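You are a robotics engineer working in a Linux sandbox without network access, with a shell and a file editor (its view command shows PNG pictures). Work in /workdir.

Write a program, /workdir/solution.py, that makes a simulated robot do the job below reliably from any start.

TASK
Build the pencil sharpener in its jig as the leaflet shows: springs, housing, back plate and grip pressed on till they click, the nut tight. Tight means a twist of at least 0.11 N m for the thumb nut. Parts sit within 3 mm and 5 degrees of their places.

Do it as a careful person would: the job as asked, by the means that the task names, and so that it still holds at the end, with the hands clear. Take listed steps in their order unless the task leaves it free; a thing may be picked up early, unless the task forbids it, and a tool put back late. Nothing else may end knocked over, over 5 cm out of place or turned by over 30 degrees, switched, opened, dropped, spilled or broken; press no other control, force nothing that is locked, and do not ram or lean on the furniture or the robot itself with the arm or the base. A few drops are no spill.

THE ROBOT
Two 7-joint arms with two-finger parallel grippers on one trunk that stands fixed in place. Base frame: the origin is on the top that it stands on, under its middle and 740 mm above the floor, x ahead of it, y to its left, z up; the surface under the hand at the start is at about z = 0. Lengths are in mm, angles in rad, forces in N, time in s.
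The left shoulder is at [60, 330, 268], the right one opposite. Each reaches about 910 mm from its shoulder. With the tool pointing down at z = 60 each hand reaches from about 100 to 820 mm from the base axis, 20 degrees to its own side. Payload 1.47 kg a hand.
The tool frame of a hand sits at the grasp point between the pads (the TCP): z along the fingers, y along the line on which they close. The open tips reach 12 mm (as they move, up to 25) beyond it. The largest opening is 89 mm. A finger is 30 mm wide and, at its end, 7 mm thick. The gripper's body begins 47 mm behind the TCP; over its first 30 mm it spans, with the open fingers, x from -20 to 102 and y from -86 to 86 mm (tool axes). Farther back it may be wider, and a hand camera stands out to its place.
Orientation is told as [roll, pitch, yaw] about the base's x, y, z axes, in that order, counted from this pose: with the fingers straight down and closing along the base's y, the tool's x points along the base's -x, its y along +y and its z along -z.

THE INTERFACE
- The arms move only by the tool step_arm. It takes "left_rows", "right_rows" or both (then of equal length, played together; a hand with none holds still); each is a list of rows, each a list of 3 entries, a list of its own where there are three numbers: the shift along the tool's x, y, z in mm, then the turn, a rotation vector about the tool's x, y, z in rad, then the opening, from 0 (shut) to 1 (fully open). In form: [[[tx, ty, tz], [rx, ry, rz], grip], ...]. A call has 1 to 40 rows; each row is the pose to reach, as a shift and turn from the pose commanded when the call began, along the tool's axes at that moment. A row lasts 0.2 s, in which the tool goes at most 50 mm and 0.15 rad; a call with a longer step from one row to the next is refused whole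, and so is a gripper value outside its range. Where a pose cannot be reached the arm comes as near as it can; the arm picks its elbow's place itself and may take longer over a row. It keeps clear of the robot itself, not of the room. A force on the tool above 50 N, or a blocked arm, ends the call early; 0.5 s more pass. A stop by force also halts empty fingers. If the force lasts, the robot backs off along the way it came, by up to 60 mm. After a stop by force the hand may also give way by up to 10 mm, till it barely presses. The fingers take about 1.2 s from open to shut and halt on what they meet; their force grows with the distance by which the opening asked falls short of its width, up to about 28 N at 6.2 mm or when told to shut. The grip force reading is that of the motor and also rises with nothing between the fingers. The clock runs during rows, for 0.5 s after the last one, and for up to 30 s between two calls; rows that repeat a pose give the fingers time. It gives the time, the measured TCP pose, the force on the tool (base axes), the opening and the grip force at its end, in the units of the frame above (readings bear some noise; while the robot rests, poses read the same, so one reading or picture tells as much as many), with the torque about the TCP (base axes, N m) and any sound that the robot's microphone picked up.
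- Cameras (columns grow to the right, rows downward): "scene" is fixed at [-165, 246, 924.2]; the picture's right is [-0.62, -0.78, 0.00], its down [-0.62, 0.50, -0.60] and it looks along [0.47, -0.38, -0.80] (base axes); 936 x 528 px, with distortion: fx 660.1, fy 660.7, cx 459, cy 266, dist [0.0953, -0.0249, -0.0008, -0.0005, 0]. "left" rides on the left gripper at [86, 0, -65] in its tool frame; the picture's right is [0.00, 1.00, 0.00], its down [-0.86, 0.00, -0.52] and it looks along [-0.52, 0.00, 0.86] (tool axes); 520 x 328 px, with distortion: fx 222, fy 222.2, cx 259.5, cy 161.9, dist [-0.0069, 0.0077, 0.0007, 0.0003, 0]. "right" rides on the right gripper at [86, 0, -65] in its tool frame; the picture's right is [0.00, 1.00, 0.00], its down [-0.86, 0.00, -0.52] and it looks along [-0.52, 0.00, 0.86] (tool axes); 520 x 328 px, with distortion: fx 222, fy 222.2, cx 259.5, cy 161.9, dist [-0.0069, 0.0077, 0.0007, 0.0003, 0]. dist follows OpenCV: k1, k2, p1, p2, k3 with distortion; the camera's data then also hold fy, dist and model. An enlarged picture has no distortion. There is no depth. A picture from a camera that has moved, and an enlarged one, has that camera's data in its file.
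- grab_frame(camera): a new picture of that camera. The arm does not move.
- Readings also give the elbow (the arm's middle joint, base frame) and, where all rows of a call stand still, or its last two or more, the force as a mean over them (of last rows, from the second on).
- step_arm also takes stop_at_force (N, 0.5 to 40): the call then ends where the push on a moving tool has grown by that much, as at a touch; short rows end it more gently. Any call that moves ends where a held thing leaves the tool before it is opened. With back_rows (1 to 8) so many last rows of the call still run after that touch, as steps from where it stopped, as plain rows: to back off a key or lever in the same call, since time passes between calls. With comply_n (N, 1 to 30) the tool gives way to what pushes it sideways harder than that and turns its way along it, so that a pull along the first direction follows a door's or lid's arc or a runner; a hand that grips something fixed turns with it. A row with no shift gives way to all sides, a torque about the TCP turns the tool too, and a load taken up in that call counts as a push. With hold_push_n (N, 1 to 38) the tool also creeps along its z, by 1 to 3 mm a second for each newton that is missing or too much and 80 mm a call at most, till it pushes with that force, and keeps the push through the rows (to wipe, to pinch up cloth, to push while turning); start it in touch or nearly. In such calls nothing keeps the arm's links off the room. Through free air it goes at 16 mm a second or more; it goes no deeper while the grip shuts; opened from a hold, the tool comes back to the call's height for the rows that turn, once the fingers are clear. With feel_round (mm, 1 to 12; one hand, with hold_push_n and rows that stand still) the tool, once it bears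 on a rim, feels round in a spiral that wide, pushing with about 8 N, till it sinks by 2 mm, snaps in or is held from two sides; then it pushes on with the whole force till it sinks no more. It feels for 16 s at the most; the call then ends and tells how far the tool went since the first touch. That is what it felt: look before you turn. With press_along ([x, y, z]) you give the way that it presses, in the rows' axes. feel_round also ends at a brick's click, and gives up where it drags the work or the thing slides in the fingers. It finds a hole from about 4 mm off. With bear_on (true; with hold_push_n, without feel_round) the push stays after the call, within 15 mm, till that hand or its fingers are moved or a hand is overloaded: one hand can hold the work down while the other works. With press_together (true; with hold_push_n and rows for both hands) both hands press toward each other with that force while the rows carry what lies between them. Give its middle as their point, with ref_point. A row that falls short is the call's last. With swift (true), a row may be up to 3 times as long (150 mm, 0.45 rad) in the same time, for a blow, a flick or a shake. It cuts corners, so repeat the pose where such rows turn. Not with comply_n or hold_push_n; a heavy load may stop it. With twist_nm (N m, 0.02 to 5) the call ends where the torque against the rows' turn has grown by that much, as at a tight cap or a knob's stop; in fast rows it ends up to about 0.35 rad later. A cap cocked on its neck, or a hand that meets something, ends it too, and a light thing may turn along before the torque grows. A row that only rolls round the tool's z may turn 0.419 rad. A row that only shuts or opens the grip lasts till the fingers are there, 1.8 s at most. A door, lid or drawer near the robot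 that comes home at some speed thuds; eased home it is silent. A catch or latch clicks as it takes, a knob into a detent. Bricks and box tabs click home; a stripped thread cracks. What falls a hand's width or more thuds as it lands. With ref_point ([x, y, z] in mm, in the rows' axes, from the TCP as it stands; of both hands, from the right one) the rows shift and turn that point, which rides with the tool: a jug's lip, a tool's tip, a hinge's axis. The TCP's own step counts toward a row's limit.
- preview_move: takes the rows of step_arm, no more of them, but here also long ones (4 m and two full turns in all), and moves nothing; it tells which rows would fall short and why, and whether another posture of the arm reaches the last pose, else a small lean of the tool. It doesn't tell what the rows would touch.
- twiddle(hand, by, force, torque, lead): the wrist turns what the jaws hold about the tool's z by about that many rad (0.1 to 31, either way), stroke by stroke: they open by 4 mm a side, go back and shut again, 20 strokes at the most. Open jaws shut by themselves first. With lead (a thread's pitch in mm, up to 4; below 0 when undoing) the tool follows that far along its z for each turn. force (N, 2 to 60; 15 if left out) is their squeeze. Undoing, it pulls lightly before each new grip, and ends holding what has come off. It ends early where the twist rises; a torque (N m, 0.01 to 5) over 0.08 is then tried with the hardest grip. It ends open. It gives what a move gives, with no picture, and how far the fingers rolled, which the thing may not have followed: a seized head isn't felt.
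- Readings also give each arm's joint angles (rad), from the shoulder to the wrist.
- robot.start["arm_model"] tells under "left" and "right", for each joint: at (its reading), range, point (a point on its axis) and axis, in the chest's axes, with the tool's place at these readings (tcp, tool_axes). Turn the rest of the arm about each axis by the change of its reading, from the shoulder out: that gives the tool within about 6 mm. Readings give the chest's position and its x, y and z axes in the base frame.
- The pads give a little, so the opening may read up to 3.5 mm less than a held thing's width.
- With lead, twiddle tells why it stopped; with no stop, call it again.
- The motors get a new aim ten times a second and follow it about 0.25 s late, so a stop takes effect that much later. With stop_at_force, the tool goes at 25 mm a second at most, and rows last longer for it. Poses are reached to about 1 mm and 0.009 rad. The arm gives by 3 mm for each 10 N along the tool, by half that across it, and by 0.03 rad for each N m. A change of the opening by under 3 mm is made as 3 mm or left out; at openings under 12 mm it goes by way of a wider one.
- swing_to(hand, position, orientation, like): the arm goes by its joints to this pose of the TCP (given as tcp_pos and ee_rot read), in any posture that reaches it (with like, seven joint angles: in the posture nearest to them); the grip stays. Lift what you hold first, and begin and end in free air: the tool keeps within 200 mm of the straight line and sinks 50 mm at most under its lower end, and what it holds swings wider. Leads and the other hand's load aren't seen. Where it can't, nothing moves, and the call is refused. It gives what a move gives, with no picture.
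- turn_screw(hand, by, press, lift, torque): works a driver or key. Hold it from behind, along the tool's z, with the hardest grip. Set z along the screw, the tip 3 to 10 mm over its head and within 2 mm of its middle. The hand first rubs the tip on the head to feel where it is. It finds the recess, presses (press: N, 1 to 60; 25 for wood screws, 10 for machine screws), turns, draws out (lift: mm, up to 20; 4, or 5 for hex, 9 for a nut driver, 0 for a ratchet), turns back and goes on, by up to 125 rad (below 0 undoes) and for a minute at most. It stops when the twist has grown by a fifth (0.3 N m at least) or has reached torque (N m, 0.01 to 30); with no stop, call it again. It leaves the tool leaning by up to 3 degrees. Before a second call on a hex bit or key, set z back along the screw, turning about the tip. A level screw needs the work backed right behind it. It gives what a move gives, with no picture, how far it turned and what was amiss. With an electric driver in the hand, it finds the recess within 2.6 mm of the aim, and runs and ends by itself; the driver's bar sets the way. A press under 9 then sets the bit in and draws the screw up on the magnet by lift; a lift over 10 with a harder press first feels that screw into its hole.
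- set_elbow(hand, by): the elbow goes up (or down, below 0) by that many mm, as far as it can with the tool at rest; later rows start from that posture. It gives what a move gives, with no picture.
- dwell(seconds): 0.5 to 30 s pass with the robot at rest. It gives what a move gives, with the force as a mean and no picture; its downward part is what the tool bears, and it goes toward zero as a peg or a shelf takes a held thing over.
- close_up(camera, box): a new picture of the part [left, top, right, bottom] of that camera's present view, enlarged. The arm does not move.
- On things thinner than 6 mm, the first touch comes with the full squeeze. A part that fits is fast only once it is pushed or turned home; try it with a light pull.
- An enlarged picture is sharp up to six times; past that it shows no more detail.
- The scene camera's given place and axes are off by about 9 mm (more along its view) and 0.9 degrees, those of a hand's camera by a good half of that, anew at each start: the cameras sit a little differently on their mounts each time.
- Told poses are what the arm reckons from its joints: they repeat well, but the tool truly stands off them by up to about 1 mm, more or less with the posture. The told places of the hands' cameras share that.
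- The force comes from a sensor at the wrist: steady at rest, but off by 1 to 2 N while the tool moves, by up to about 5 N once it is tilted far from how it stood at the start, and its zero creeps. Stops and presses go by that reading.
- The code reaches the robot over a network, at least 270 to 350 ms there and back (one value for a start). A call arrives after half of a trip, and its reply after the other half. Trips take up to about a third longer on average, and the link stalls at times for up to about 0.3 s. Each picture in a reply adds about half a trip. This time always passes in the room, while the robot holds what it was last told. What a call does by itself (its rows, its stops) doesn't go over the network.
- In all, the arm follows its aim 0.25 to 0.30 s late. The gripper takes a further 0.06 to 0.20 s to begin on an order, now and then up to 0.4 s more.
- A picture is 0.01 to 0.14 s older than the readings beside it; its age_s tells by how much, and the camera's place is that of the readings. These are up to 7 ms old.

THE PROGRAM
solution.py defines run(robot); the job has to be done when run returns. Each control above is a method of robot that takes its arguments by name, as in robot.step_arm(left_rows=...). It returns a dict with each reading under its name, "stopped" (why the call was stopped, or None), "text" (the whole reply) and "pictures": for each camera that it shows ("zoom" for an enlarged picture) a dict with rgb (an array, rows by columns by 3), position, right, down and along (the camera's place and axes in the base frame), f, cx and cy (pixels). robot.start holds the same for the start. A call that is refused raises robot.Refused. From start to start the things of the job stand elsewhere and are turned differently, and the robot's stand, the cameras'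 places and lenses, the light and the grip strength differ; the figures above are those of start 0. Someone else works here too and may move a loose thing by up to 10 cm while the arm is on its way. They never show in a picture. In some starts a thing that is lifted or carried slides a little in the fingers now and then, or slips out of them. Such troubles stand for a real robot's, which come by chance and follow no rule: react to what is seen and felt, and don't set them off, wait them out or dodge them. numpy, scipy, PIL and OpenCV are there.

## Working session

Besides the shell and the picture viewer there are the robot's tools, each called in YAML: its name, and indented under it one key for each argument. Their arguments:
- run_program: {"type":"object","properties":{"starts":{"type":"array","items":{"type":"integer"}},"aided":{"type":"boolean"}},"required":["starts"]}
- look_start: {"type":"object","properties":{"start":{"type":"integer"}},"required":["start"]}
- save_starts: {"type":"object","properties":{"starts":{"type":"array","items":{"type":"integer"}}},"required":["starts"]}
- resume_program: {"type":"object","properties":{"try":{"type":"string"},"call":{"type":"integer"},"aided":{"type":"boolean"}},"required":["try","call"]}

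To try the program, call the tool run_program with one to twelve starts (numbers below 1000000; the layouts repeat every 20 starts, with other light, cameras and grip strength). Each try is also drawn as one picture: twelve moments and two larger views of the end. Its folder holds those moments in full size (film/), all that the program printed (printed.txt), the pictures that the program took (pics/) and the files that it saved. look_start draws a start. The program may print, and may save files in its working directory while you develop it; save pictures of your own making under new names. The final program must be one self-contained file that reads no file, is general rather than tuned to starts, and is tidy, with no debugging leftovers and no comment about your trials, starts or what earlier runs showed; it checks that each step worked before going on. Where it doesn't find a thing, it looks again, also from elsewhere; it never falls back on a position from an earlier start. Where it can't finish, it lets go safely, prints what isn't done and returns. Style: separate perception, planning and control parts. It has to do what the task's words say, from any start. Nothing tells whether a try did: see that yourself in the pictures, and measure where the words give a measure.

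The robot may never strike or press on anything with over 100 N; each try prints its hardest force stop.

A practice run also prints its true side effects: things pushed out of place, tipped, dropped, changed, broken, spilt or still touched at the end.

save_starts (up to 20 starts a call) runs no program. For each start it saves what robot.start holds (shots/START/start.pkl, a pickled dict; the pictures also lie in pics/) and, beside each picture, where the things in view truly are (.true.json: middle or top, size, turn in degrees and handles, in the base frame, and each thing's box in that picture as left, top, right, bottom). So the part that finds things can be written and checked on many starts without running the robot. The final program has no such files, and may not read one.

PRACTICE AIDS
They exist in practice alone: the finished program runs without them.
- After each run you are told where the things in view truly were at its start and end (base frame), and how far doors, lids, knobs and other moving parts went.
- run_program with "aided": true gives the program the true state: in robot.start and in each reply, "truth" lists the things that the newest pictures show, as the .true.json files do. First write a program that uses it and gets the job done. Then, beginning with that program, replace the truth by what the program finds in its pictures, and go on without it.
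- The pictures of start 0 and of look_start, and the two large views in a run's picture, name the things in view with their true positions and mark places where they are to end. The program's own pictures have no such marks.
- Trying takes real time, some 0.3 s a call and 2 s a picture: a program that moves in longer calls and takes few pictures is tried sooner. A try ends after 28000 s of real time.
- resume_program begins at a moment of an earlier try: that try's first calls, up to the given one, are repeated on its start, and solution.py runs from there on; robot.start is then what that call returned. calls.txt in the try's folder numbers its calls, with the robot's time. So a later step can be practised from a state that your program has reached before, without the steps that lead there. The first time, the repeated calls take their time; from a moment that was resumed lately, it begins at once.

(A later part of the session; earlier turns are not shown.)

```bash
cd /workdir; cat src/10_shape.py src/15_parts.py
```

```text
# =============================================================================
# Part models
# =============================================================================

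TABLE_HEIGHT = 0.4
ROUND = 24


@dataclass
class Prism:
    """An upright solid between two heights; its first loop is the outline, the others are holes."""
    loops: list
    low: float
    high: float
    colour: str = ""
    clear: bool = False

    def __post_init__(self):
        self.starts = np.vstack(self.loops)
        self.runs = np.vstack([np.roll(loop, -1, 0) - loop for loop in self.loops])
        self.corner_min, self.corner_max = self.starts.min(0), self.starts.max(0)

    def covers(self, xy):
        rise = xy[:, None, 1] - self.starts[:, 1]
        spans = (rise >= 0) != (rise - self.runs[:, 1] >= 0)
        left = cross2(self.runs, xy[:, None] - self.starts) * self.runs[:, 1] > 0
        return (spans & left).sum(1) % 2 == 1

    @cached_property
    def corners(self):
        return np.r_[at_height(self.loops[0], self.low), at_height(self.loops[0], self.high)]

    def face(self, step):
        """Points inside the top face."""
        xy = grid(self.corner_min, self.corner_max, step)
        return at_height(xy[self.covers(xy)], self.high)

    def border(self, step):
        """Points round the top face."""
        counts = np.ceil(np.linalg.norm(self.runs, axis=1) / step).astype(int)
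        xy = [start + np.outer(np.arange(n) / max(n, 1), run) for start, run, n in zip(self.starts, self.runs, counts)]
        return at_height(np.vstack(xy), self.high)

    def blocks(self, points, eye):
        """Which of the sight lines from the points to the eye pass through this solid."""
        rays = eye - points
        slope = np.where(np.abs(rays[:, 2]) < 1e-6, 1e-6, rays[:, 2])
        t = np.sort(np.c_[self.low - points[:, 2], self.high - points[:, 2]] / slope[:, None], axis=1).clip(0, 1)
        a, b = points[:, :2] + t[:, :1] * rays[:, :2], points[:, :2] + t[:, 1:] * rays[:, :2]
        near = np.flatnonzero((t[:, 1] > t[:, 0]) & (np.maximum(a, b) > self.corner_min).all(1)
                              & (np.minimum(a, b) < self.corner_max).all(1))
        hit = np.zeros(len(points), bool)
        if len(near):
            a, step = a[near], (b - a)[near, None]
            gap = self.starts - a[:, None]
            det = cross2(step, self.runs) + 1e-12
            s, u = cross2(gap, self.runs) / det, cross2(gap, step) / det
            hit[near] = ((s > 0) & (s < 1) & (u >= 0) & (u < 1)).any(1) | self.covers(a)
        return hit


class Shape:
    """A rigid thing: solids that hide and collide, and points on the edges that a camera can see.

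    An edge point has a tangent and an outward direction.  With a radius it lies inside a rounded
    edge or on a cylinder's axis, and what is seen is the silhouette at that distance from it.
    """

    def __init__(self, spacing=1.0):
        self.spacing = spacing
        self.prisms = []
        self.rows = []
        self._edges = None

    @property
    def edges(self):
        if self._edges is None:
            table = np.vstack(self.rows)
            self._edges = table[:, :3], table[:, 3:6], table[:, 6:9], table[:, 9], table[:, 10]
        return self._edges

    @cached_property
    def tops(self):
        """Points on what a hand meets from above."""
        return np.vstack([points for p in self.prisms for points in (p.border(4 * self.spacing), p.face(8 * self.spacing))])

    @cached_property
    def corners(self):
        """Points that span the shape, and its origin, which is where it stands."""
        return np.vstack([prism.corners for prism in self.prisms] + [(0, 0, 0)])

    @cached_property
    def radius(self):
        return float(np.linalg.norm(self.corners[:, :2], axis=1).max())

    @cached_property
    def height(self):
        return float(self.corners[:, 2].max())

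    @cached_property
    def middle(self):
        return (self.corners.min(0) + self.corners.max(0)) / 2

    def heights(self, pose):
        return apply(pose, self.corners)[:, 2]

    def on_table(self, pose):
        """The pose in which it comes to rest when it is let go just over the table."""
        pose = upright(pose) if tilt_of(pose) < 0.3 else pose
        return shifted(pose, dz=TABLE_HEIGHT - self.heights(pose).min())

    @cached_property
    def rests(self):
        """The poses in which it lies still on the table without standing tall; the first one is upright."""
        columns = np.vstack([at_height(p.face(self.spacing)[:, :2], (p.low + p.high) / 2) for p in self.prisms])
        centre = np.average(columns, 0, np.concatenate([[p.high - p.low] * len(p.face(self.spacing)) for p in self.prisms]))
        planes = np.unique(ConvexHull(self.corners).equations.round(4), axis=0)
        ups, heights = -planes[:, :3], -planes @ (*centre, 1)
        steady = ((heights * ups.T).T @ ups.T - heights).max(1) < 0.05
        ups = [(0, 0, 1), *ups[steady & (ups[:, 2] < 0.8) & (heights < centre[2] + 17)]]
        return np.array([self.on_table(leaning(np.arccos(z)) @ flat(yaw=-np.arctan2(y, x))) for x, y, z in ups])

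    @cached_property
    def bounds(self):
        (x0, y0, low), (x1, y1, high) = self.corners.min(0), self.corners.max(0)
        return Prism([rectangle(x0, x1, y0, y1)], low, high)

    def count(self, length, least=2):
        return max(least, int(round(length / self.spacing)))

    def add(self, points, tangents, outward, radius=0.0, weight=1.0):
        n = len(points)
        self.rows.append(np.c_[points, np.broadcast_to(tangents, (n, 3)), np.broadcast_to(outward, (n, 3)),
                               np.full(n, radius), np.full(n, weight)])
        self._edges = None

    def line(self, a, b, outward, radius=0.0, weight=1.0):
        a, b = np.array(a, float), np.array(b, float)
        n = self.count(np.linalg.norm(b - a))
        self.add(a + np.outer((np.arange(n) + 0.5) / n, b - a), unit(b - a), outward, radius, weight)

    def arc(self, x, y, z, r, start=0.0, sweep=2 * np.pi, side=1, radius=0.0, weight=1.0):
        n = self.count(r * sweep, int(sweep * 4))
        angle = start + sweep * (np.arange(n) + 0.5) / n
        c, s, zero = np.cos(angle), np.sin(angle), np.zeros(n)
        self.add(np.c_[x + r * c, y + r * s, zero + z], np.c_[-s, c, zero], np.c_[side * c, side * s, zero + 0.5],
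                 radius, weight)

    def flanks(self, x, y, r, low, high, weight=1.0):
        """The two silhouettes of an upright cylinder."""
        for a, b in ((low, high), (high, low)):
            self.line((x, y, a), (x, y, b), (0, 0, 0), r, weight)

    def rim(self, x0, x1, y0, y1, z, corners=(0, 0), side=1, radius=0.0, weight=1.0):
        """A level rectangle; corners are the radii at its low-x and high-x ends."""
        back, front = corners
        self.line((x0 + back, y0, z), (x1 - front, y0, z), (0, -side, 0.5), radius, weight)
        self.line((x0 + back, y1, z), (x1 - front, y1, z), (0, side, 0.5), radius, weight)
        self.line((x0, y0 + back, z), (x0, y1 - back, z), (-side, 0, 0.5), radius, weight)
        self.line((x1, y0 + front, z), (x1, y1 - front, z), (side, 0, 0.5), radius, weight)
        for x, y, r, start in corner_arcs(x0, x1, y0, y1, corners):
            if r > 1:
                self.arc(x, y, z, r, start, np.pi / 2, side, radius, weight)

    def uprights(self, x0, x1, y0, y1, low, high, corners=(0, 0), weight=1.0):
        for x, y, r, start in corner_arcs(x0, x1, y0, y1, corners):
            middle = start + np.pi / 4
            self.line((x, y, low), (x, y, high), (np.cos(middle), np.sin(middle), 0), r, weight)

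    def solid(self, outline, low, high, colour, holes=(), clear=False):
        self.prisms.append(Prism([outline, *holes], low, high, colour, clear))

    def box(self, x0, x1, y0, y1, low, high, colour, corners=(0, 0), holes=(), bevel=0.0, weight=1.0, foot=0.5):
        """A block; its top edges may be rounded by the bevel, and its foot line counts less."""
        y0, y1 = sorted((y0, y1))
        self.solid(rectangle(x0, x1, y0, y1, corners), low, high - 0.6 * bevel, colour, holes)
        inner = tuple(max(0.0, r - bevel) for r in corners)
        self.rim(x0 + bevel, x1 - bevel, y0 + bevel, y1 - bevel, high - bevel, inner, 1, bevel, weight)
        if foot:
            self.rim(x0, x1, y0, y1, low + 0.5 * bevel, corners, weight=weight * foot)
        self.uprights(x0, x1, y0, y1, low + bevel, high - bevel, corners, weight)

    def guide(self, x0, x1, y0, y1, low, high, colour, inset, taper):
        """A block whose top is chamfered."""
        y0, y1 = sorted((y0, y1))
        self.box(x0, x1, y0, y1, low, high - taper, colour)
        self.solid(rectangle(x0 + inset, x1 - inset, y0 + inset, y1 - inset), high - taper, high, colour)
        self.rim(x0 + inset, x1 - inset, y0 + inset, y1 - inset, high, weight=0.5)

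    def cylinder(self, x, y, r, low, high, colour, bore=0.0, bevel=0.0, weight=1.0, foot=0.5):
        self.solid(circle(x, y, r), low, high - 0.6 * bevel, colour, [circle(x, y, bore)] if bore else ())
        self.flanks(x, y, r, low + bevel, high - bevel, weight)
        self.arc(x, y, high - bevel, r - bevel, radius=bevel, weight=weight)
        if foot:
            self.arc(x, y, low + bevel, r, weight=weight * foot)
        if bore:
            self.arc(x, y, high - bevel, bore, side=-1, weight=weight)

    def pin(self, x, y, r, low, high, colour, tip, taper=2.0, weight=1.0):
        """A rod whose end tapers to the tip radius."""
        self.solid(circle(x, y, r), low, high - taper, colour)
        self.solid(circle(x, y, tip), high - taper, high, colour)
        self.flanks(x, y, r, low + 1, high - taper, weight)
        self.arc(x, y, high, tip, weight=weight)


def joined(bodies):
    """One shape made of several upright ones, given as (shape, pose)."""
    whole = Shape()
    for shape, pose in bodies:
        pose = upright(pose)
        turn, (x, y, z) = pose[:3, :3].T, pose[:3, 3]
        points, tangents, outward, radius, weight = shape.edges
        whole.rows.append(np.c_[apply(pose, points), tangents @ turn, outward @ turn, radius, weight])
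        whole.prisms += [Prism([loop @ turn[:2, :2] + (x, y) for loop in p.loops], p.low + z, p.high + z, p.colour, p.clear)
                         for p in shape.prisms]
    return whole


def corner_arcs(x0, x1, y0, y1, corners):
    back, front = corners
    return [(x1 - front, y1 - front, front, 0.0), (x0 + back, y1 - back, back, np.pi / 2),
            (x0 + back, y0 + back, back, np.pi), (x1 - front, y0 + front, front, 1.5 * np.pi)]


def rectangle(x0, x1, y0, y1, corners=(0, 0)):
    return np.array([(x + r * np.cos(start + a), y + r * np.sin(start + a))
                     for x, y, r, start in corner_arcs(x0, x1, y0, y1, corners)
                     for a in np.linspace(0, np.pi / 2, 7 if r > 0 else 1)])


def circle(x, y, r):
    angle = np.linspace(0, 2 * np.pi, 16 if r < 6 else 32, endpoint=False)
    return np.c_[x + r * np.cos(angle), y + r * np.sin(angle)]


BODY = (-82, 30, -29, 29)
BODY_CORNERS = (4.4, 13.5)
RODS = [(16.5, 16.5), (-16.5, -16.5)]
POSTS = [(-16.5, 16.5), (16.5, -16.5)]
ROLLER_ORBIT, CRANK_LENGTH = 10.5, 46.0


def jig_shape():
    shape = Shape(1.2)
    shape.box(-96, 54, -45, 45, 0, 10, "dark", corners=(4, 4), bevel=0.9)
    shape.box(-85.5, -29.5, -34, 34, 10, 22.5, "grey")
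    shape.guide(-29.5, -23.5, -20, 20, 10, 15.5, "grey", 1.0, 1.5)
    for side in (1, -1):
        shape.box(-38, -14, side * 45, side * 67, 0, 3, "dark")
        shape.guide(6, 22, side * 23.5, side * 35.5, 10, 22.5, "grey", 1.0, 1.5)
        shape.guide(23.5, 29.5, side * 16, side * 22, 10, 15.5, "grey", 1.0, 1.5)
        for x0, x1, y0, y1 in ((-78, -66, 29.5, 35.5), (6, 18, 29.5, 35.5), (-88.5, -82.5, 12, 24), (30.5, 34.5, 16, 22)):
            shape.guide(x0, x1, side * y0, side * y1, 10, 28, "brass", 1.0, 2.0)
    return shape


def block_shape():
    shape = Shape(1.5)
    shape.box(-100, 100, -25, 25, 0, 12, "wood", corners=(4.4, 4.4), bevel=0.5)
    return shape


def chuck_shape():
    shape = Shape(1.0)
    shape.box(-23, 23, -23, 23, 0, 12, "brass", corners=(7.5, 7.5), bevel=0.7, holes=[circle(0, 0, 5.5)])
    shape.arc(0, 0, 11.5, 5.5, side=-1)
    for side, (x, y) in zip((1, -1), RODS):
        shape.pin(x, y, 2.5, 12, 46, "steel", 1.5)
        shape.box(23, 40, side * 5, side * 13, 0, 10, "cream", bevel=1, weight=0.5)
    return shape


def front_plate_shape():
    shape = Shape(1.0)
    window, bores = (-75.5, -32.5, -23.5, 23.5), [(0, 0, 4.55)] + [(x, y, 3.1) for x, y in RODS]
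    shape.box(*BODY, 0, 8, "teal", BODY_CORNERS, [rectangle(*window)] + [circle(*bore) for bore in bores], bevel=0.5)
    for z in (0, 8):
        shape.rim(*window, z, side=-1)
        for x, y, r in bores:
            shape.arc(x, y, z, r, side=-1)
    shape.cylinder(0, 0, 11, 8, 12.5, "teal", bore=8.4)
    for x, y in POSTS:
        shape.cylinder(x, y, 4, 8, 48, "teal")
        shape.pin(x, y, 2, 48, 58, "teal", 1.2)
    for lip in ((-21, 9, 24, 25.6), (-21, 9, -25.6, -24), (25, 26.6, -9, 9), (-78.6, -77, -9, 9)):
        shape.box(*lip, 8, 12, "teal", bevel=0.6, weight=0.4)
    return shape


def spring_shape():
    shape = Shape(0.5)
    shape.cylinder(0, 0, 5, 0.6, 20, "steel", weight=0.4, foot=1)
    shape.cylinder(0, 0, 5, 20, 29, "black")
    return shape


def drawer_shape():
    shape = Shape(1.0)
    shape.solid(rectangle(-21, 21, -23, 23), 0, 54, "clear", clear=True)
    for z, inset, weight in ((2, 0, 1.0), (52, 0, 0.7), (54, 1, 0.7)):
        shape.rim(inset - 21, 21 - inset, inset - 23, 23 - inset, z, weight=weight)
    shape.uprights(-21, 21, -23, 23, 2, 52, weight=0.6)
    for side in (1, -1):
        shape.line((21, side * 20, 3), (21, side * 20, 51), (1, 0, 0))
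        shape.line((side * 20, -22, 0), (side * 20, 22, 0), (side, 0, 0))
    shape.solid(rectangle(12.1, 16.3, -19.8, 19.8), 54, 54.1, "red")
    shape.rim(12.1, 16.3, -19.8, 19.8, 54.1, weight=2)
    return shape


def sleeve_shape(radius, height, bore, colour):
    shape = Shape(0.5)
    shape.cylinder(0, 0, radius, 0, height, colour, bore=bore, bevel=0.4)
    return shape


def spindle_shape():
    shape = Shape(0.5)
    shape.cylinder(0, 0, 3.5, 2, 10, "steel")
    shape.cylinder(0, 0, 8, 10, 15, "steel")
    shape.box(6.5, 14.8, -4.5, 4.5, 10.5, 14.3, "steel")
    shape.pin(ROLLER_ORBIT, 0, 2, 14.3, 40, "steel", 1.2)
    shape.cylinder(0, 0, 4, 15, 65, "steel")
    shape.box(-2.8, 2.8, -2.8, 2.8, 65, 71, "steel", weight=2, foot=1)
    shape.pin(0, 0, 2.5, 72, 84, "steel", 1.5, taper=1)
    return shape


def roller_shape():
    shape = Shape(0.5)
    shape.cylinder(0, 0, 6, 0, 22, "steel", weight=0.4)
    shape.solid(circle(0, 0, 5), 22, 28, "brass", [circle(0, 0, 2.3)])
    shape.arc(0, 0, 28, 2.3, side=-1, weight=3)
    return shape


def ring_gear_shape():
    shape = Shape(0.8)
    shape.solid(circle(0, 0, 21), 0, 8, "cream", [circle(0, 0, 15.5)])
    shape.flanks(0, 0, 21, 0, 8)
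    for z, weight in ((0, 0.5), (8, 1.0)):
        shape.arc(0, 0, z, 21, weight=weight)
    for x, y in POSTS:
        shape.cylinder(x, y, 4.7, 0, 8, "cream", bore=2.4, weight=2)
    return shape


def housing_shape():
    shape = Shape(1.5)
    inside, corners = (-79, 27, -26, 26), (1.4, 10.5)
    shape.box(*BODY, 0, 52, "red", BODY_CORNERS, [rectangle(*inside, corners)])
    for z in (0, 52):
        shape.rim(*inside, z, corners, side=-1)
    return shape


def back_plate_shape():
    shape = Shape(1.2)
    shape.box(*BODY, 3, 11, "teal", BODY_CORNERS, [circle(0, 0, 4.6)], bevel=0.6)
    shape.arc(0, 0, 11, 4.6, side=-1, weight=2)
    return shape


def crank_shape():
    shape = Shape(0.6)
    taper = np.arcsin((9 - 6) / CRANK_LENGTH)
    ends = [(0, 9, -np.pi / 2 - taper, np.pi + 2 * taper), (-CRANK_LENGTH, 6, np.pi / 2 + taper, np.pi - 2 * taper)]
    outline = [(x + r * np.cos(a), r * np.sin(a)) for x, r, start, sweep in ends for a in start + np.linspace(0, sweep, 12)]
    shape.solid(np.array(outline), 0, 8, "steel", [rectangle(-3.2, 3.2, -3.2, 3.2)])
    for z in (0, 8):
        for x, r, start, sweep in ends:
            shape.arc(x, 0, z, r, start, sweep)
        shape.line((*outline[11], z), (*outline[12], z), (0, 1, 0.5))
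        shape.line((*outline[23], z), (*outline[0], z), (0, -1, 0.5))
    for x, r, _, _ in ends:
        shape.flanks(x, 0, r, 0, 8)
    shape.rim(-3.2, 3.2, -3.2, 3.2, 8, side=-1, weight=2.5)
    shape.pin(-CRANK_LENGTH, 0, 2.5, 8, 24, "steel", 1.5)
    return shape


def grip_shape():
    shape = Shape(0.5)
    shape.cylinder(0, 0, 7.6, 0, 16.7, "cream", foot=1)
    for r, high in ((8.6, 20), (6.5, 25)):
        shape.solid(circle(0, 0, r), 19, high, "cream")
        shape.arc(0, 0, high, r)
    return shape


def nut_shape():
    shape = Shape(0.6)
    shape.cylinder(0, 0, 12, 4, 13, "brass", weight=0.5)
    shape.arc(0, 0, 13, 2.8, side=-1, weight=3)
    shape.solid(circle(0, 0, 6.8), 0, 4, "brass", [circle(0, 0, 2.8)])
    shape.arc(0, 0, 0, 6.8)
    shape.arc(0, 0, 0, 2.8, side=-1, weight=2)
    return shape


def leaflet_shape():
    """A white sheet on a board that leans back towards x."""
    shape = Shape(4.0)
    foot, top, half = np.array([-97.5, 0, 5]), np.array([52, 0, 263]), np.array([0, 210, 0])
    for side, end in ((-1, foot), (1, top)):
        shape.line(foot + side * half, top + side * half, (0, side, 0))
        shape.line(end - half, end + half, side * unit(top - foot))
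    stairs = np.linspace(foot, top, 21)
    for (x0, _, z0), (x1, _, z1) in zip(stairs, stairs[1:]):
        shape.solid(rectangle(x0, x1 + 4, -210, 210), z0 - 5, z1, "white", clear=True)
    return shape


def arm_base_shape():
    shape = Shape(2.0)
    shape.solid(circle(0, 0, 63), 0, 10, "white")
    for low, high in ((0, 30), (30, 60), (60, 100), (100, 150), (150, 210)):
        shape.solid(circle(0, 0, 47), low, high, "white")
    shape.solid(circle(0, 0, 60), 210, 320, "white")
    return shape


def trunk_shape():
    shape = Shape(2.0)
    for low, high in ((0, 20), (20, 60)):
        shape.solid(circle(0, 0, 50), low, high, "dark")
    shape.solid(rectangle(-50, 75, -25, 25), 85, 118, "dark")
    shape.solid(circle(-75, 0, 36), 85, 125, "dark")
    for low in range(120, 720, 40):
        shape.solid(circle(-0.3 * (low - 100), 0, 25), low, low + 40, "dark")
    return shape


FULL_OPENING = 88.8
PAD_HALF_WIDTH = 16.0
TOOL_AXES = np.array([-1.0, 1.0, -1.0])


def finger_reach(opening):
    """How far the tips lie beyond the TCP; the fingers swing on links."""
    return float(np.sqrt(55 ** 2 - (opening / 2 - 8.93) ** 2) - 30.04)


def finger_boxes(opening):
    """The fingers as boxes (x0, x1, y0, y1, z0) in the hand's frame."""
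    tip, gap = -finger_reach(opening), opening / 2
    finger = [(-16, 16, gap, gap + 7, tip), (-8, 8, gap + 7, gap + 14, tip + 8), (-18, 18, gap, gap + 30, tip + 41),
              (-20, 20, gap, gap + 42, tip + 55), (-9, 9, gap, gap + 52, tip + 61)]
    return finger + [(x0, x1, -y1, -y0, z) for x0, x1, y0, y1, z in finger]


def hand_boxes(opening):
    body = [(-24, 24, -53, 53, 48), (-38, 38, -53, 53, 75), (0, 64, -22, 22, 80), (-48, 48, -48, 48, 130)]
    return finger_boxes(opening) + body + [(-104, 0, -40, 40, 67), (-122, 0, -40, 40, 84)]


def fingers_shape(opening):
    """What the fingers hide from the hand's own camera."""
    shape = Shape()
    for x0, x1, y0, y1, z in finger_boxes(opening):
        shape.solid(rectangle(x0, x1, y0, y1), z, 80, "black")
    return shape


@dataclass
class Grasp:
    """Where the fingers take a part: a spot on it, the height of the tips, its width there and the hand's heading.

    aside puts the spot that far towards the camera's edge of the pads.  The hand leans about the lower corners of its tips.
    gape is how much wider than the part the fingers are opened.  All this is told in the part's frame, or in one set in it.
    """
    x: float
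    y: float
    tip: float
    width: float
    yaw: float
    aside: float = 0.0
    lean: float = 0.0
    gape: float = 12.0
    frame: np.ndarray = field(default_factory=flat)

    @property
    def hand(self):
        """The hand's pose in the part's frame."""
        edge = np.copysign(PAD_HALF_WIDTH, self.lean)
        corner = flat(self.x, self.y, self.tip, self.yaw) @ flat(self.aside - edge) @ leaning(self.lean)
        return self.frame @ corner @ flat(edge, 0, finger_reach(self.width))

    @property
    def opening(self):
        return min(self.width + self.gape, FULL_OPENING)


def grasps(x, y, tip, width, yaw=np.pi, ways=2, aside=0.0):
    return [Grasp(x, y, tip, width, yaw + i * 2 * np.pi / ways, aside) for i in range(ways)]


@dataclass(eq=False)
class Part:
    """A thing on the table, and for the sharpener's parts how it is taken and fitted.

    turns: in how many ways it looks the same when turned.  seat: its place in the jig's frame.
    halts: the heights above the seat at which it is lined up, each with the part that it has to meet.
    grasps: how it is held to be fitted, best first.  handles: how else it may be held to be moved.
    rest: the height above the seat at which it comes to a stop, or is let go if the fingers have no room lower down.
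    leeway: how much higher it may stop and still count as in.
    peek: how far the hand stands back along its x at a halt, so that the part doesn't hide what it has to meet.
    touch: the force at which its last descent is stopped.
    sure: the score from which on a search counts as having found it.
    leans: between which angles the hand may lean as it puts the part down.
    """
    name: str
    shape: Shape
    turns: int = 1
    seat: np.ndarray = None
    halts: list = ()
    grasps: list = ()
    handles: list = ()
    rest: float = 0.0
    leeway: float = 1.4
    slides_home: bool = False
    clicks: bool = False
    peek: float = 0.0
    touch: float = 5.0
    sure: float = 0.55
    leans: tuple = (-1.2, 0.7)

    @property
    def waists(self):
        """Where it is taken when it has fallen over; a round part near the top of its widest stretch."""
        if self.turns == ROUND:
            top = max(self.shape.prisms, key=lambda prism: (prism.corner_max[0], prism.high)).high
            return grasps(0, 0, top - 5, self.grasps[0].width, ways=12)
        return [replace(grasp, tip=grasp.tip + 10) for grasp in (*self.handles, *self.grasps)]

    def stance(self, held):
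        """How it is set down by a hand that holds it so and has no heading: as near to upright as the hand can lean."""
        x, y, z = held[:3, :3] @ self.shape.rests[:, 2, :3].T
        leans = np.arctan2(x, z)
        too_far = (np.abs(y) > 0.35) | (leans != leans.clip(*self.leans))
        costs = 10 * too_far - self.shape.rests[:, 2, 2] + (np.abs(y) + np.abs(leans)) / 10
        return self.shape.on_table(leaning(leans[costs.argmin()]) @ held)


CRANK_SAG = 0.16
TRUNK, ARM_BASE = trunk_shape(), arm_base_shape()
JIG = Part("jig", jig_shape(), seat=flat(), sure=0.22)
BLOCK = Part("pegged block", block_shape())
LEAFLET = Part("leaflet", leaflet_shape())
CHUCK = Part("chuck", chuck_shape(), 1, flat(0, 0, 10), [(21, JIG)], grasps(-11.75, 0, 3, 46),
             grasps(*RODS[0], 20, 5, ways=12) + grasps(*RODS[1], 20, 5, ways=12))
FRONT = Part("front plate", front_plate_shape(), 1, flat(0, 0, 22.5), [(38, JIG)], grasps(-20, 0, 2, 58),
             grasps(*POSTS[0], 28, 8, ways=12) + grasps(*POSTS[1], 28, 8, ways=12))
SPRINGS = [Part(f"spring {i + 1}", spring_shape(), ROUND, flat(x, y, 30.5), [(30, CHUCK)], grasps(0, 0, 20, 10, 0.75 * np.pi),
                rest=2.2, clicks=True) for i, (x, y) in enumerate(RODS)]
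BUSH = Part("bush", sleeve_shape(8, 14, 4.05, "brass"), ROUND, flat(0, 0, 30.5), [(48, FRONT), (8, FRONT)],
            grasps(0, 0, 8, 16, 1.25 * np.pi, aside=12.7), grasps(0, 0, 2, 16, ways=1), rest=1.5, slides_home=True, touch=1.5)
DRAWER = Part("drawer", drawer_shape(), 1, flat(-54, 0, 22.5), [(16, FRONT)], grasps(0, 0, 32, 46),
              grasps(0, 0, 32, 42, np.pi / 2), sure=0.42)
SPINDLE = Part("spindle", spindle_shape(), 1, flat(0, 0, 34.5, np.pi), [(14, BUSH)], grasps(0, 0, 46, 8, 0),
               grasps(0, 0, 50, 8, ways=12), leeway=6, leans=(-0.4, 0.7))
ROLLER = Part("roller", roller_shape(), ROUND, flat(-ROLLER_ORBIT, 0, 49.5), [(29, SPINDLE)], grasps(0, 0, 20, 12),
              rest=13, slides_home=True, peek=3)
RING = Part("ring gear", ring_gear_shape(), 2, flat(0, 0, 70.5), [(14, FRONT)], grasps(0, 0, 2, 42, 0.75 * np.pi),
            [Grasp(0, 0, 1.5, 42, 0.75 * np.pi + turn) for turn in (0, -0.3, 0.3, -0.55, 0.55)] + [Grasp(0, 0, 1.5, 56, np.pi / 4)])
HOUSING = Part("housing", housing_shape(), 1, flat(0, 0, 30.5), [(56, FRONT), (8, FRONT)], grasps(-26, 0, 36, 58),
               grasps(-80.5, 0, 36, 3, np.pi / 2) + grasps(28.5, 0, 36, 3, np.pi / 2), rest=1.4, clicks=True)
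BACK = Part("back plate", back_plate_shape(), 1, flat(0, 0, 79.5), [(41, SPINDLE), (7, HOUSING)], grasps(-22, 0, 4.5, 58),
            rest=0.7, clicks=True)
COLLAR = Part("collar", sleeve_shape(9, 8, 4.85, "black"), ROUND, flat(0, 0, 90.5), [(32, SPINDLE)], grasps(0, 0, 2, 18, ways=4),
              grasps(0, 0, 0.6, 18, ways=1), peek=8)
CRANK = Part("crank", crank_shape(), 1, flat(0, 0, 99.5), [(23, SPINDLE)], grasps(-8, 0, 2, 18),
             grasps(-CRANK_LENGTH, 0, 10, 5, ways=24), peek=8)
NUT = Part("thumb nut", nut_shape(), ROUND, flat(0, 0, 107.5), [(15, SPINDLE)], grasps(0, 0, 5, 24, ways=4),
           grasps(0, 0, 0.8, 24, ways=1), rest=5, peek=12, touch=3)
GRIP = Part("grip", grip_shape(), ROUND, flat(-CRANK_LENGTH, 0, 107.5), [(20, CRANK)], grasps(0, 0, 10, 17, ways=4),
            rest=0.9, clicks=True, peek=6, sure=0.38)
STEPS = [CHUCK, FRONT, *SPRINGS, BUSH, DRAWER, SPINDLE, ROLLER, RING, HOUSING, BACK, COLLAR, CRANK, NUT, GRIP]
PEGS = {SPINDLE: flat(-70, 0, 2), ROLLER: flat(-15, 0, 12), SPRINGS[0]: flat(30, 0, 12), SPRINGS[1]: flat(75, 0, 12)}
TURNING = [SPINDLE, ROLLER, CRANK, NUT, GRIP]
```

```bash
cd /workdir; cat dev/d_log.py dev/e4.py dev/cfg.py dev/show.py dev/crop.py /tmp/sf.py dev/j.py
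```

```text
import pickle,time,os,glob,re,traceback
cv2.setNumThreads(1)
np.set_printoptions(suppress=True,linewidth=200,precision=2)
ALL=[JIG,BLOCK,LEAFLET]+STEPS; BY={p.name:p for p in ALL}
LOG=open('log.txt','w',buffering=1); T0=time.time(); G={}
def log(*a): print(*a,file=LOG)
def pv(p):
    v=to_vector(p); return '[%.1f %.1f %.1f|%.3f %.3f %.3f]'%tuple(v)
TN={'drawer':'clear drawer','roller':'fluted roller','grip':'crank grip','spring 1':'feed spring','spring 2':'feed spring'}
class Count:
    def __init__(s,r,n,start): s.r=r; s.n=n; s.start=start; s.Refused=r.Refused; s.truth=[]; s.t=r.start['time_s']; s.pics=0
    def __getattr__(s,k):
        def f(**a):
            s.n+=1
            try: rep=getattr(s.r,k)(**a)
            except s.r.Refused as e: log('   #',s.n,k,'REFUSED',str(e)[:300]); raise
            s.t=rep.get('time_s',s.t); s.truth=rep.get('truth',[]); s.pics+=k=='close_up'
            if k=='preview_move' and 'every row is in reach' not in rep['text']: log('   #',s.n,'preview',rep['text'][:260].replace('\n',' '))
            if rep.get('stopped') or rep.get('heard'): log('   #',s.n,k,re.sub('stopped in .*the force on the tool changed by as much.*','touch',str(rep.get('stopped')))[:200],rep.get('heard') or '',rep.get('right_tcp_pos'),'t',s.t)
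            return rep
        return f
def wstate(W): return dict(poses={p.name:v for p,v in W.poses.items()},last_seen={p.name:v for p,v in W.last_seen.items()},pegged=[p.name for p in W.pegged],fitted=[p.name for p in W.fitted],table=W.table)
def wload(W,S):
    W.poses={BY[n]:v for n,v in S['poses'].items()}; W.last_seen={BY[n]:v for n,v in S['last_seen'].items()}; W.pegged=[BY[n] for n in S['pegged']]; W.fitted=[BY[n] for n in S['fitted']]; W.table=S['table']
def vpack(v): return dict(png=cv2.imencode('.png',v.rgb)[1],f=v.focal,cx=v.centre[0],cy=v.centre[1],hand=v.hand,opening=v.opening,mount=inverse(v.hand)@v.pose)
FITS=[]
_refine=refine
def refine(*a,**k):
    f=_refine(*a,**k); FITS.append((f,a[2])); return f
def tru(part,pose):
    n=TN.get(part.name,part.name); T=[t for t in G['r'].truth if t['name']==n]
    if not T: return ''
    c=(part.shape.corners.min(0)+part.shape.corners.max(0))/2; c=apply(pose,c); t=min(T,key=lambda t:np.linalg.norm(t['centre']-c))
    return 'truth%s yaw %s tilt %s'%((t['centre']-c).round(1),t['yaw'],t.get('tilt'))
def watch(name):
    fn=getattr(World,name)
    def w(W,*a):
        S=wstate(W); FITS.clear(); r=fn(W,*a); part=a[0] if isinstance(a[0],Part) else JIG if name=='locate_jig' else CRANK
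        V=[x for x in a if isinstance(x,list) and x and isinstance(x[0],View)][0]; G['k']=G.get('k',0)+1
        if FITS:
            f,p0=FITS[0] if name=='seated' else max(FITS,key=lambda x:x[0].score); d=pv(inverse(p0)@f.pose)
            if name=='locate_fitted' and part is SPINDLE: f=Fit(W.poses[part],f.score)
            if name=='locate_held': d='(firm %.2f loose %.2f) '%(FITS[0][0].score,max(x[0].score for x in FITS[1:]))+('SLID ' if r[1] else '')+pv(r[0].pose@a[1].hand); f=Fit(V[0].hand@r[0].pose,r[0].score)
            if name in('locate_fitted','locate_crank','seated'): d+=' seat '+pv(inverse(W.frame@part.seat)@f.pose)
            if name!='spot' or part in W.poses: log('  %03d'%G['k'],name,part.name,'%.2f'%f.score,d if name!='spot' else pv(W.poses[part]),r if isinstance(r,(bool,np.bool_)) else '',tru(part,f.pose) if name not in('spot','locate_jig') else '')
            if name!='spot': pickle.dump(dict(name=name,part=part.name,S=S,views=[vpack(v) for v in V],pose=f.pose,start=p0,held=a[2] if name=='locate_held' else None,grasp=a[1].__dict__ if name=='locate_held' else None,extra=[x[1] for x in a[-1]] if name in('locate_jig','locate_fitted') else None,truth=G['r'].truth),open('m/%03d.pkl'%G['k'],'wb'))
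        return r
    setattr(World,name,w)
for n in('locate','locate_jig','locate_fitted','seated','locate_crank','locate_held'): watch(n)
def after(cls,name,say):
    fn=getattr(cls,name)
    def w(s,*a,**k):
        r=fn(s,*a,**k); log('  ',name,say(s,r,*a)); return r
    setattr(cls,name,w)
after(Job,'approach',lambda s,r,p:f"{r.arm.side} {'fit' if r.to_fit else 'FETCH'} {polar(r.arm.base,s.arm.aim)} w{r.grasp.width} aside{r.grasp.aside} lean{r.grasp.lean} c{r.cost:.1f} t{G['r'].t}")
after(Job,'grasp',lambda s,r,p:f"w {s.arm.load_width} now {s.arm.opening} F{s.arm.read('ft_force')}")
after(Job,'feel_down',lambda s,r,t,g,e:f"{pv(inverse(s.load.hand_for(t))@s.builder.pose)} F{s.builder.read('ft_force')} w{s.builder.opening}")
after(Job,'line_up',lambda s,r,h,b:f"{h} {pv(inverse(s.load.hand_for(shifted(r,dz=h)))@s.builder.pose)}")
after(Job,'calibrate',lambda s,r,a:f"{a.side} {pv(inverse(a.told_mount)@a.mount)} jig {pv(s.world.frame)}")
after(Job,'survey',lambda s,r,*a:f"missing {[p.name for p in a[0] if p not in s.world.poses]} t{G['r'].t}")
def _sf(s,r,p,V,place=None):
    G['k']=G.get('k',0)+1; pickle.dump(dict(name='seek_fallen',part=p.name,S=wstate(s),views=[vpack(v) for v in V],pose=r.pose,place=place,truth=G['r'].truth),open('m/%03d.pkl'%G['k'],'wb'))
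    return f"{G['k']:03d} {p.name} {r.score:.2f} at {r.pose[:3,3]} tilt {tilt_of(r.pose):.2f} views {len(V)} {tru(p,r.pose)}"
after(World,'seek_fallen',_sf)
after(World,'seek',lambda s,r,p,V:f"{p.name} {r.score:.2f} {r.pose[:2,3]}")
after(Job,'set_down',lambda s,r:f"{polar(s.arm.base,s.arm.aim)}")
_follow=Arm.follow
def follow(s,poses,*a,**k):
    a0=s.aim; r=_follow(s,poses,*a,**k)
    if r=='the arm fell short': log('   SHORT',polar(s.base,a0),'->',polar(s.base,poses[-1]),'at',polar(s.base,s.pose),'J',s.read('joint angles'),s.reading['text'][:400].replace('\n',' '))
    return r
Arm.follow=follow
after(Arm,'press',lambda s,r:f"{r} z{s.pose[2,3]:.1f}")
after(Arm,'roll',lambda s,r,a:f"{a:.2f} z{s.pose[2,3]:.1f} w{s.opening}")
after(Arm,'twiddle',lambda s,r,*a:f"{s.reading['text'].split('fingers rolled')[-1][:90]!r}")
_persist=Job.persist
def persist(s,name,step):
    r=G['r']; log('==',name,'call',r.n,'t',r.t,'real',round(time.time()-T0),'cpu',round(time.process_time()),'pics',r.pics)
    _persist(s,name,step)
    if G['aided'] and name.split()[0] in('run','tighten','turn'):
        r.close_up(camera='right',box=[100,20,420,222]); log('   truth',[(t['name'],t['centre'],t['yaw'],t.get('tilt')) for t in r.truth if t['name'] in('crank','spindle','thumb nut')],'jig yaw',round(np.degrees(yaw_of(s.world.frame)),1))
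    r.dwell(seconds=.5)
    S=dict(W=wstate(s.world),n=r.n,start=r.start,left=len(s.todo)-1,arm=s.arm.side,arms={a.side:{k:getattr(a,k) for k in('reading','aim','grip','mount','calibrated')} for a in(s.builder,s.helper)})
    pickle.dump(S,open('st_%.1f.pkl'%r.t,'wb')); log('== saved after',name,'call',r.n)
Job.persist=persist
_print=print
def print(*a,**k):
    if 'file' not in k: log('!!',*a,'call',G['r'].n); _print(str(*a)[:140])
    else: _print(*a,**k)
def run(robot):
    os.makedirs('m',exist_ok=True); t=robot.start['time_s']; S=None; G['aided']='truth' in robot.start
    if t>0:
        for f in sorted(glob.glob('/workdir/runs/*/st_%.1f.pkl'%t)):
            C=pickle.load(open(f,'rb'))
            if np.allclose(C['arms']['right']['aim'][:3,3],robot.start['right_tcp_pos'],atol=4): S=C
    r=G['r']=Count(robot,S['n'] if S else 0,S['start'] if S else robot.start); job=Job(r)
    if S:
        wload(job.world,S['W']); job.planner.choose_parking(job.builder); job.todo=job.todo[-S['left']:]
        for a in(job.builder,job.helper):
            a.__dict__.update(S['arms'][a.side])
            if a.side==S['arm']: job.arm=a
    if 'hook' in globals(): hook(job)
    try:
        job.run(); print('The sharpener is built.')
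    except Stuck as reason:
        job.let_go(); print(f'Stopped: {reason}')
    except Exception:
        log(traceback.format_exc()); raise
    log('== end call',r.n,'t',r.t,'real',round(time.time()-T0),'cpu',round(time.process_time()),'pics',r.pics)

# experiment: let parts fall during their carry, and see whether they are recovered
def hook(job):
    r=G['r']; rnd=np.random.default_rng(int(abs(sum(r.start['right_tcp_pos'])*10))+SEED); f0=job.fit; done=set()
    plan={p:rnd.choice(list(MODES.get(p,RMODES if p.turns==ROUND else FMODES))) for p in STEPS}
    if r.start['right_tcp_pos'][1]>0: plan={p:'-' for p in STEPS}
    log('PLAN',{p.name:str(m) for p,m in plan.items() if m!='-'})
    def fit():
        load=job.load; arm=job.arm; part=load.pick.part; W=job.world; mode=plan[part]
        if part in done or mode=='-': return f0()
        done.add(part); height,base=part.halts[0]; target=W.target(part,base,height)
        hover=load.hand_for(shifted(target,dz=max(height+10,W.top+18-target[2,3])))
        if mode=='A':
            job.travel_to_any(arm,(shifted(h,dz=50) for h in job.planner.spots(load)))
            for lean in(-1.0,0.7):
                g=arm.aim@leaning(lean); g=shifted(g,dz=12-min(part.shape.heights(g@load.held).min(),finger_tips(g,20)[:,2].min()))
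                if job.planner.obstacles(arm,5.).room(hand_boxes(arm.opening+12),[g])>0 and arm.can_follow([g]): arm.go([g]); break
            arm.open_to(arm.opening+12)
        elif mode=='B':
            go0=arm.go
            def go(poses,**k):
                if len(poses)<4 or 'stop_at_force' in k: return go0(poses,**k)
                path=steps_along([arm.aim,*poses],24,.14); far=[i for i,p in enumerate(path) if distance_across(p@load.held,W.frame@flat(-21))>120 and i<38] or [0]
                n=rnd.choice(far); path=path[:n+3]; rows=arm.rows(path); g=(arm.opening+12)/FULL_OPENING
                for q in rows[arm.side+'_rows'][n:]: q[2]=g
                arm.call('step_arm',**rows); arm.aim=arm.pose; arm.grip=g; arm.load_width=None; log('DROP B',part.name,load.pose[:3,3]); raise Setback('dropped on purpose')
            arm.go=go
            try: job.travel(arm,hover)
            finally: del arm.go
            return f0()
        else:
            job.travel(arm,hover)
            if mode=='D': job.line_up(height,base)
            arm.open_to(arm.opening+12)
        log('DROP',mode,part.name,load.pose[:3,3]); raise Setback('dropped on purpose')
    job.fit=fit

SEED=1; MODES={SPINDLE:'BBBBC',DRAWER:'---AB',CHUCK:'----B'}; RMODES='-----------B'; FMODES='-------B'
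"""show.py run k1 k2 ... : overlays of logged measurements"""
exec(open('/workdir/dev/off.py').read())
ALL=[JIG,BLOCK,LEAFLET]+STEPS; BY={p.name:p for p in ALL}
def wload(W,S):
    W.poses={BY[n]:v for n,v in S['poses'].items()}; W.last_seen={BY[n]:v for n,v in S['last_seen'].items()}; W.pegged=[BY[n] for n in S['pegged']]; W.fitted=[BY[n] for n in S['fitted']]; W.table=S['table']
def unpack(d): return View(dict(rgb=cv2.imdecode(d['png'],1),f=d['f'],cx=d['cx'],cy=d['cy']),d['hand'],d['mount'],d['opening'])
def mload(run,k):
    M=pickle.load(open('/workdir/runs/%s/m/%03d.pkl'%(run,k),'rb')); M['V']=[unpack(d) for d in M['views']]; M['W']=World([(60,-330),(60,330)]); wload(M['W'],M['S']); M['P']=BY[M['part']]; return M
def tile(ims,cols=2,name='/workdir/pics/o.png'):
    h,w=ims[0].shape[:2]; ims=[cv2.resize(i,(w,h)) for i in ims]
    while len(ims)%cols: ims.append(ims[0]*0)
    cv2.imwrite(name,np.vstack([np.hstack(ims[i:i+cols]) for i in range(0,len(ims),cols)]))
if __name__=='__main__':
    ims=[]
    for k in sys.argv[2:]:
        M=mload(sys.argv[1],int(k)); W=M['W']; P=M['P']
        for v in M['V'][-1:]: ims.append(overlay(v,[(W.shape(P),M['pose'])],W.around(M['pose'],*W.members(P))))
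    tile(ims)
"""crop.py run:k ... : crops round the true place of the part, with the fit drawn"""
exec(open('/workdir/dev/show.py').read().split("if __name__")[0])
TN={'drawer':'clear drawer','roller':'fluted roller','grip':'crank grip','spring 1':'feed spring','spring 2':'feed spring'}
def crops(M,pose=None,n=3,draw=True,size=400,at=None):
    P=M['P']; pose=M['pose'] if pose is None else pose; c=apply(pose,P.shape.middle)
    T=[t for t in M['truth'] if t['name']==TN.get(P.name,P.name)]
    if T and at is None: c=np.array(min(T,key=lambda t:np.linalg.norm(t['centre']-c))['centre'])
    out=[]
    for v in M['V']:
        p=v.project(c); s=v.focal/np.linalg.norm(c-v.pose[:3,3]); h=int((np.ptp(P.shape.corners,axis=0).max()*.75+8)*s)
        if v.contains(p,h*0.3) and v.sample(v.clear,c[None])[0]>.5 and len(out)<n:
            im=cv2.resize(cv2.getRectSubPix(v.rgb[...,::-1].copy(),(2*h,2*h),tuple(map(float,p))),(size,size),interpolation=cv2.INTER_CUBIC)
            if draw:
                tr=EdgeTrace(v,P.shape,pose,[],0)
                for q in ((tr.pixels-p)*size/(2*h)+size/2-.5).round().astype(int): cv2.circle(im,tuple(map(int,q)),0,(0,255,0),-1)
            out.append(im)
    return out+[np.zeros((size,size,3),np.uint8)]*(n-len(out))
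if __name__=='__main__':
    ims=[]
    for a in sys.argv[1:]:
        run,k=a.split(':'); ims+=crops(mload(run,int(k)),draw=not os.environ.get('RAW'))
    tile(ims,3)
exec(open('/workdir/dev/show.py').read().split("if __name__")[0])
import time
for a in sys.argv[1:]:
    run,k=a.split(':'); M=mload(run,int(k)); t=time.time()
    P=M['P']; W=M['W']; W.forget(P)
    f=W.seek_fallen(P,M['V'],M['place'])
    n={'drawer':'clear drawer','roller':'fluted roller','grip':'crank grip','spring 1':'feed spring','spring 2':'feed spring'}.get(P.name,P.name)
    T=[t_ for t_ in M['truth'] if t_['name']==n]; c=apply(f.pose,P.shape.middle)
    print(a,P.name,'%.2f'%f.score,'tilt %.2f'%tilt_of(f.pose),'old tilt %.2f'%tilt_of(M['pose']),[(np.round(t_['centre']-c,1),t_.get('tilt')) for t_ in T],'%.0fs'%(time.time()-t),flush=True)
import sys
exec(open('/workdir/dev/show.py').read().split("if __name__")[0])
def jobof(run,t=None):
    fs=sorted(glob.glob('runs/%s/st_*.pkl'%run),key=lambda f:float(f.split('st_')[-1][:-4]))
    if t: fs=[f for f in fs if float(f.split('st_')[-1][:-4])<=t]
    S=pickle.load(open(fs[-1],'rb'))
    class R: start=S['start']
    job=Job(R); wload(job.world,S['W']); job.planner.choose_parking(job.builder)
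    for a in(job.builder,job.helper):
        a.__dict__.update(S['arms'][a.side])
        if a.side==S['arm']: job.arm=a
    return job
```

```bash
cd /workdir; ls runs | awk -F_ '{print $1}' | uniq -c | tail -12; for d in runs/04[0-5]_*; do if [ -f $d/log.txt ]; then n=$(grep -c '^!!' $d/log.txt); echo "$d $(grep -c 'PLAN' $d/log.txt) | $(grep '^!!' $d/log.txt | sed -e "s/!! Setback in 'fit the //; s/ call [0-9]*//; s/ended early.*//" | cut -c1-70 | head -7 | tr '\n' ';')"; fi; done | cut -c1-420
```

```text
      1 035
      1 036
      1 037
      3 038
      3 039
      1 040
      1 041
      6 042
      6 043
      6 044
     12 045
     12 046
runs/040_start0 0 | 
runs/042_start12 0 | chuck': a move of the right arm ;chuck': a move of the right arm ;chuck': a move of the right arm ;chuck': a move of the right arm ;chuck': a move of the right arm ;chuck': a move of the right arm ;chuck': a move of the right arm ;
runs/042_start14 0 | chuck': the chuck isn't where it was.;back plate': the back plate has slid in the fingers.;back plate': the back plate has slid in the fingers.;!! The sharpener is built.;
runs/042_start3 0 | !! Setback in 'find the parts': a swing of the right arm ;!! Setback in 'find the parts': a swing of the right arm ;!! Setback in 'find the parts': a swing of the right arm ;!! Setback in 'find the parts': a swing of the right arm ;!! Setback in 'find the parts': a swing of the right arm ;!! Setback in 'find the parts': a swing of the right arm ;!! Setback in 'find the parts': a swing of the right
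runs/042_start7 0 | grip': the grip isn't where it was.;!! The sharpener is built.;
runs/042_start8 0 | !! The sharpener is built.;
runs/042_start9 0 | bush': the part slipped out of the fingers.;housing': the housing has slid in the fingers.;!! The sharpener is built.;
runs/043_start0 1 | spring 1': something is in the way of the spring 1.;spring 1': something is in the way of the spring 1.;spring 1': something is in the way of the spring 1.;spring 1': something is in the way of the spring 1.;spring 1': the spring 1 isn't where it was.;spring 1': dropped on purpose.;drawer': dropped on purpose.;
runs/043_start10 1 | front plate': the part slipped out of the fingers.;spring 1': dropped on purpose.;spring 2': dropped on purpose.;spring 2': the spring 2 isn't where it was.;spring 2': something is in the way of the spring 2.;spring 2': something is in the way of the spring 2.;spring 2': something is in the way of the spring 2.;
runs/043_start11 1 | chuck': dropped on purpose.;spring 1': dropped on purpose.;spring 2': dropped on purpose.;bush': dropped on purpose.;ring gear': dropped on purpose.;housing': dropped on purpose.;housing': the housing isn't where it was.;
runs/043_start16 1 | front plate': dropped on purpose.;spring 1': dropped on purpose.;spring 2': dropped on purpose.;bush': dropped on purpose.;roller': dropped on purpose.;crank': the crank isn't where it was.;crank': dropped on purpose.;
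runs/043_start18 1 | front plate': dropped on purpose.;spring 1': dropped on purpose.;spring 2': dropped on purpose.;bush': the fingers met something beside the bush.;bush': dropped on purpose.;bush': the part slipped out of the fingers.;bush': a move of the right arm ;
runs/043_start4 1 | chuck': dropped on purpose.;spring 1': dropped on purpose.;spring 2': dropped on purpose.;drawer': dropped on purpose.;!! Stopped: the drawer is nowhere to be seen;
runs/044_start101 0 | thumb nut': the part slipped out of the fingers.;thumb nut': the part slipped out of the fingers.;thumb nut': the thumb nut has slid in the fingers.;!! The sharpener is built.;
runs/044_start102 0 | chuck': the fingers met something beside the chuck.;crank': the crank has slid in the fingers.;!! Setback in 'turn the crank to its place': the crank doesn't stay in;!! The sharpener is built.;
runs/044_start103 0 | front plate': a move of the right arm ;front plate': a move of the right arm ;front plate': a move of the right arm ;front plate': a move of the right arm ;bush': a move of the right arm ;ring gear': the pictures of the jig don't agree.;ring gear': the pictures of the jig don't agree.;
runs/044_start106 0 | ring gear': the ring gear catches on something.;!! Setback in 'tighten the nut': a swing of the left arm ;!! Setback in 'tighten the nut': a swing of the left arm ;!! Setback in 'tighten the nut': a swing of the left arm ;!! Setback in 'tighten the nut': a swing of the left arm ;!! Setback in 'tighten the nut': a swing of the left arm ;!! Setback in 'tighten the nut': a swing of the left arm ;
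runs/044_start112 0 | bush': the bush catches on something.;bush': the bush catches on something.;!! The sharpener is built.;
runs/044_start113 0 | front plate': the front plate isn't where it was.;!! The sharpener is built.;
runs/045_start100 0 | ring gear': the fingers met something beside the ring gear.;!! The sharpener is built.;
runs/045_start104 0 | !! The sharpener is built.;
runs/045_start105 0 | chuck': the part slipped out of the fingers.;bush': the part slipped out of the fingers.;!! The sharpener is built.;
runs/045_start110 0 | ring gear': the ring gear isn't where it was.;!! The sharpener is built.;
runs/045_start111 0 | !! The sharpener is built.;
runs/045_start115 0 | !! The sharpener is built.;
runs/045_start116 0 | bush': the bush catches on something.;drawer': the drawer isn't where it was.;housing': the housing has slid in the fingers.;crank': the part slipped out of the fingers.;!! The sharpener is built.;
runs/045_start117 0 | housing': the housing has slid in the fingers.;thumb nut': the thumb nut has slid in the fingers.;!! The sharpener is built.;
runs/045_start118 0 | bush': the fingers met something beside the bush.;collar': a move of the right arm ;collar': a move of the right arm ;!! The sharpener is built.;
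runs/045_start119 0 | thumb nut': the part slipped out of the fingers.;thumb nut': there is no way to take the thumb nut.;!! The sharpener is built.;
runs/045_start123 0 | chuck': the part slipped out of the fingers.;ring gear': the part slipped out of the fingers.;ring gear': there is no way to take the ring gear.;ring gear': there is no way to take the ring gear.;ring gear': there is no way to take the ring gear.;ring gear': there is no way to take the ring gear.;ring gear': there is no way to take the ring gear.;
runs/045_start126 0 | chuck': the part slipped out of the fingers.;chuck': a move of the right arm ;!! The sharpener is built.;
```

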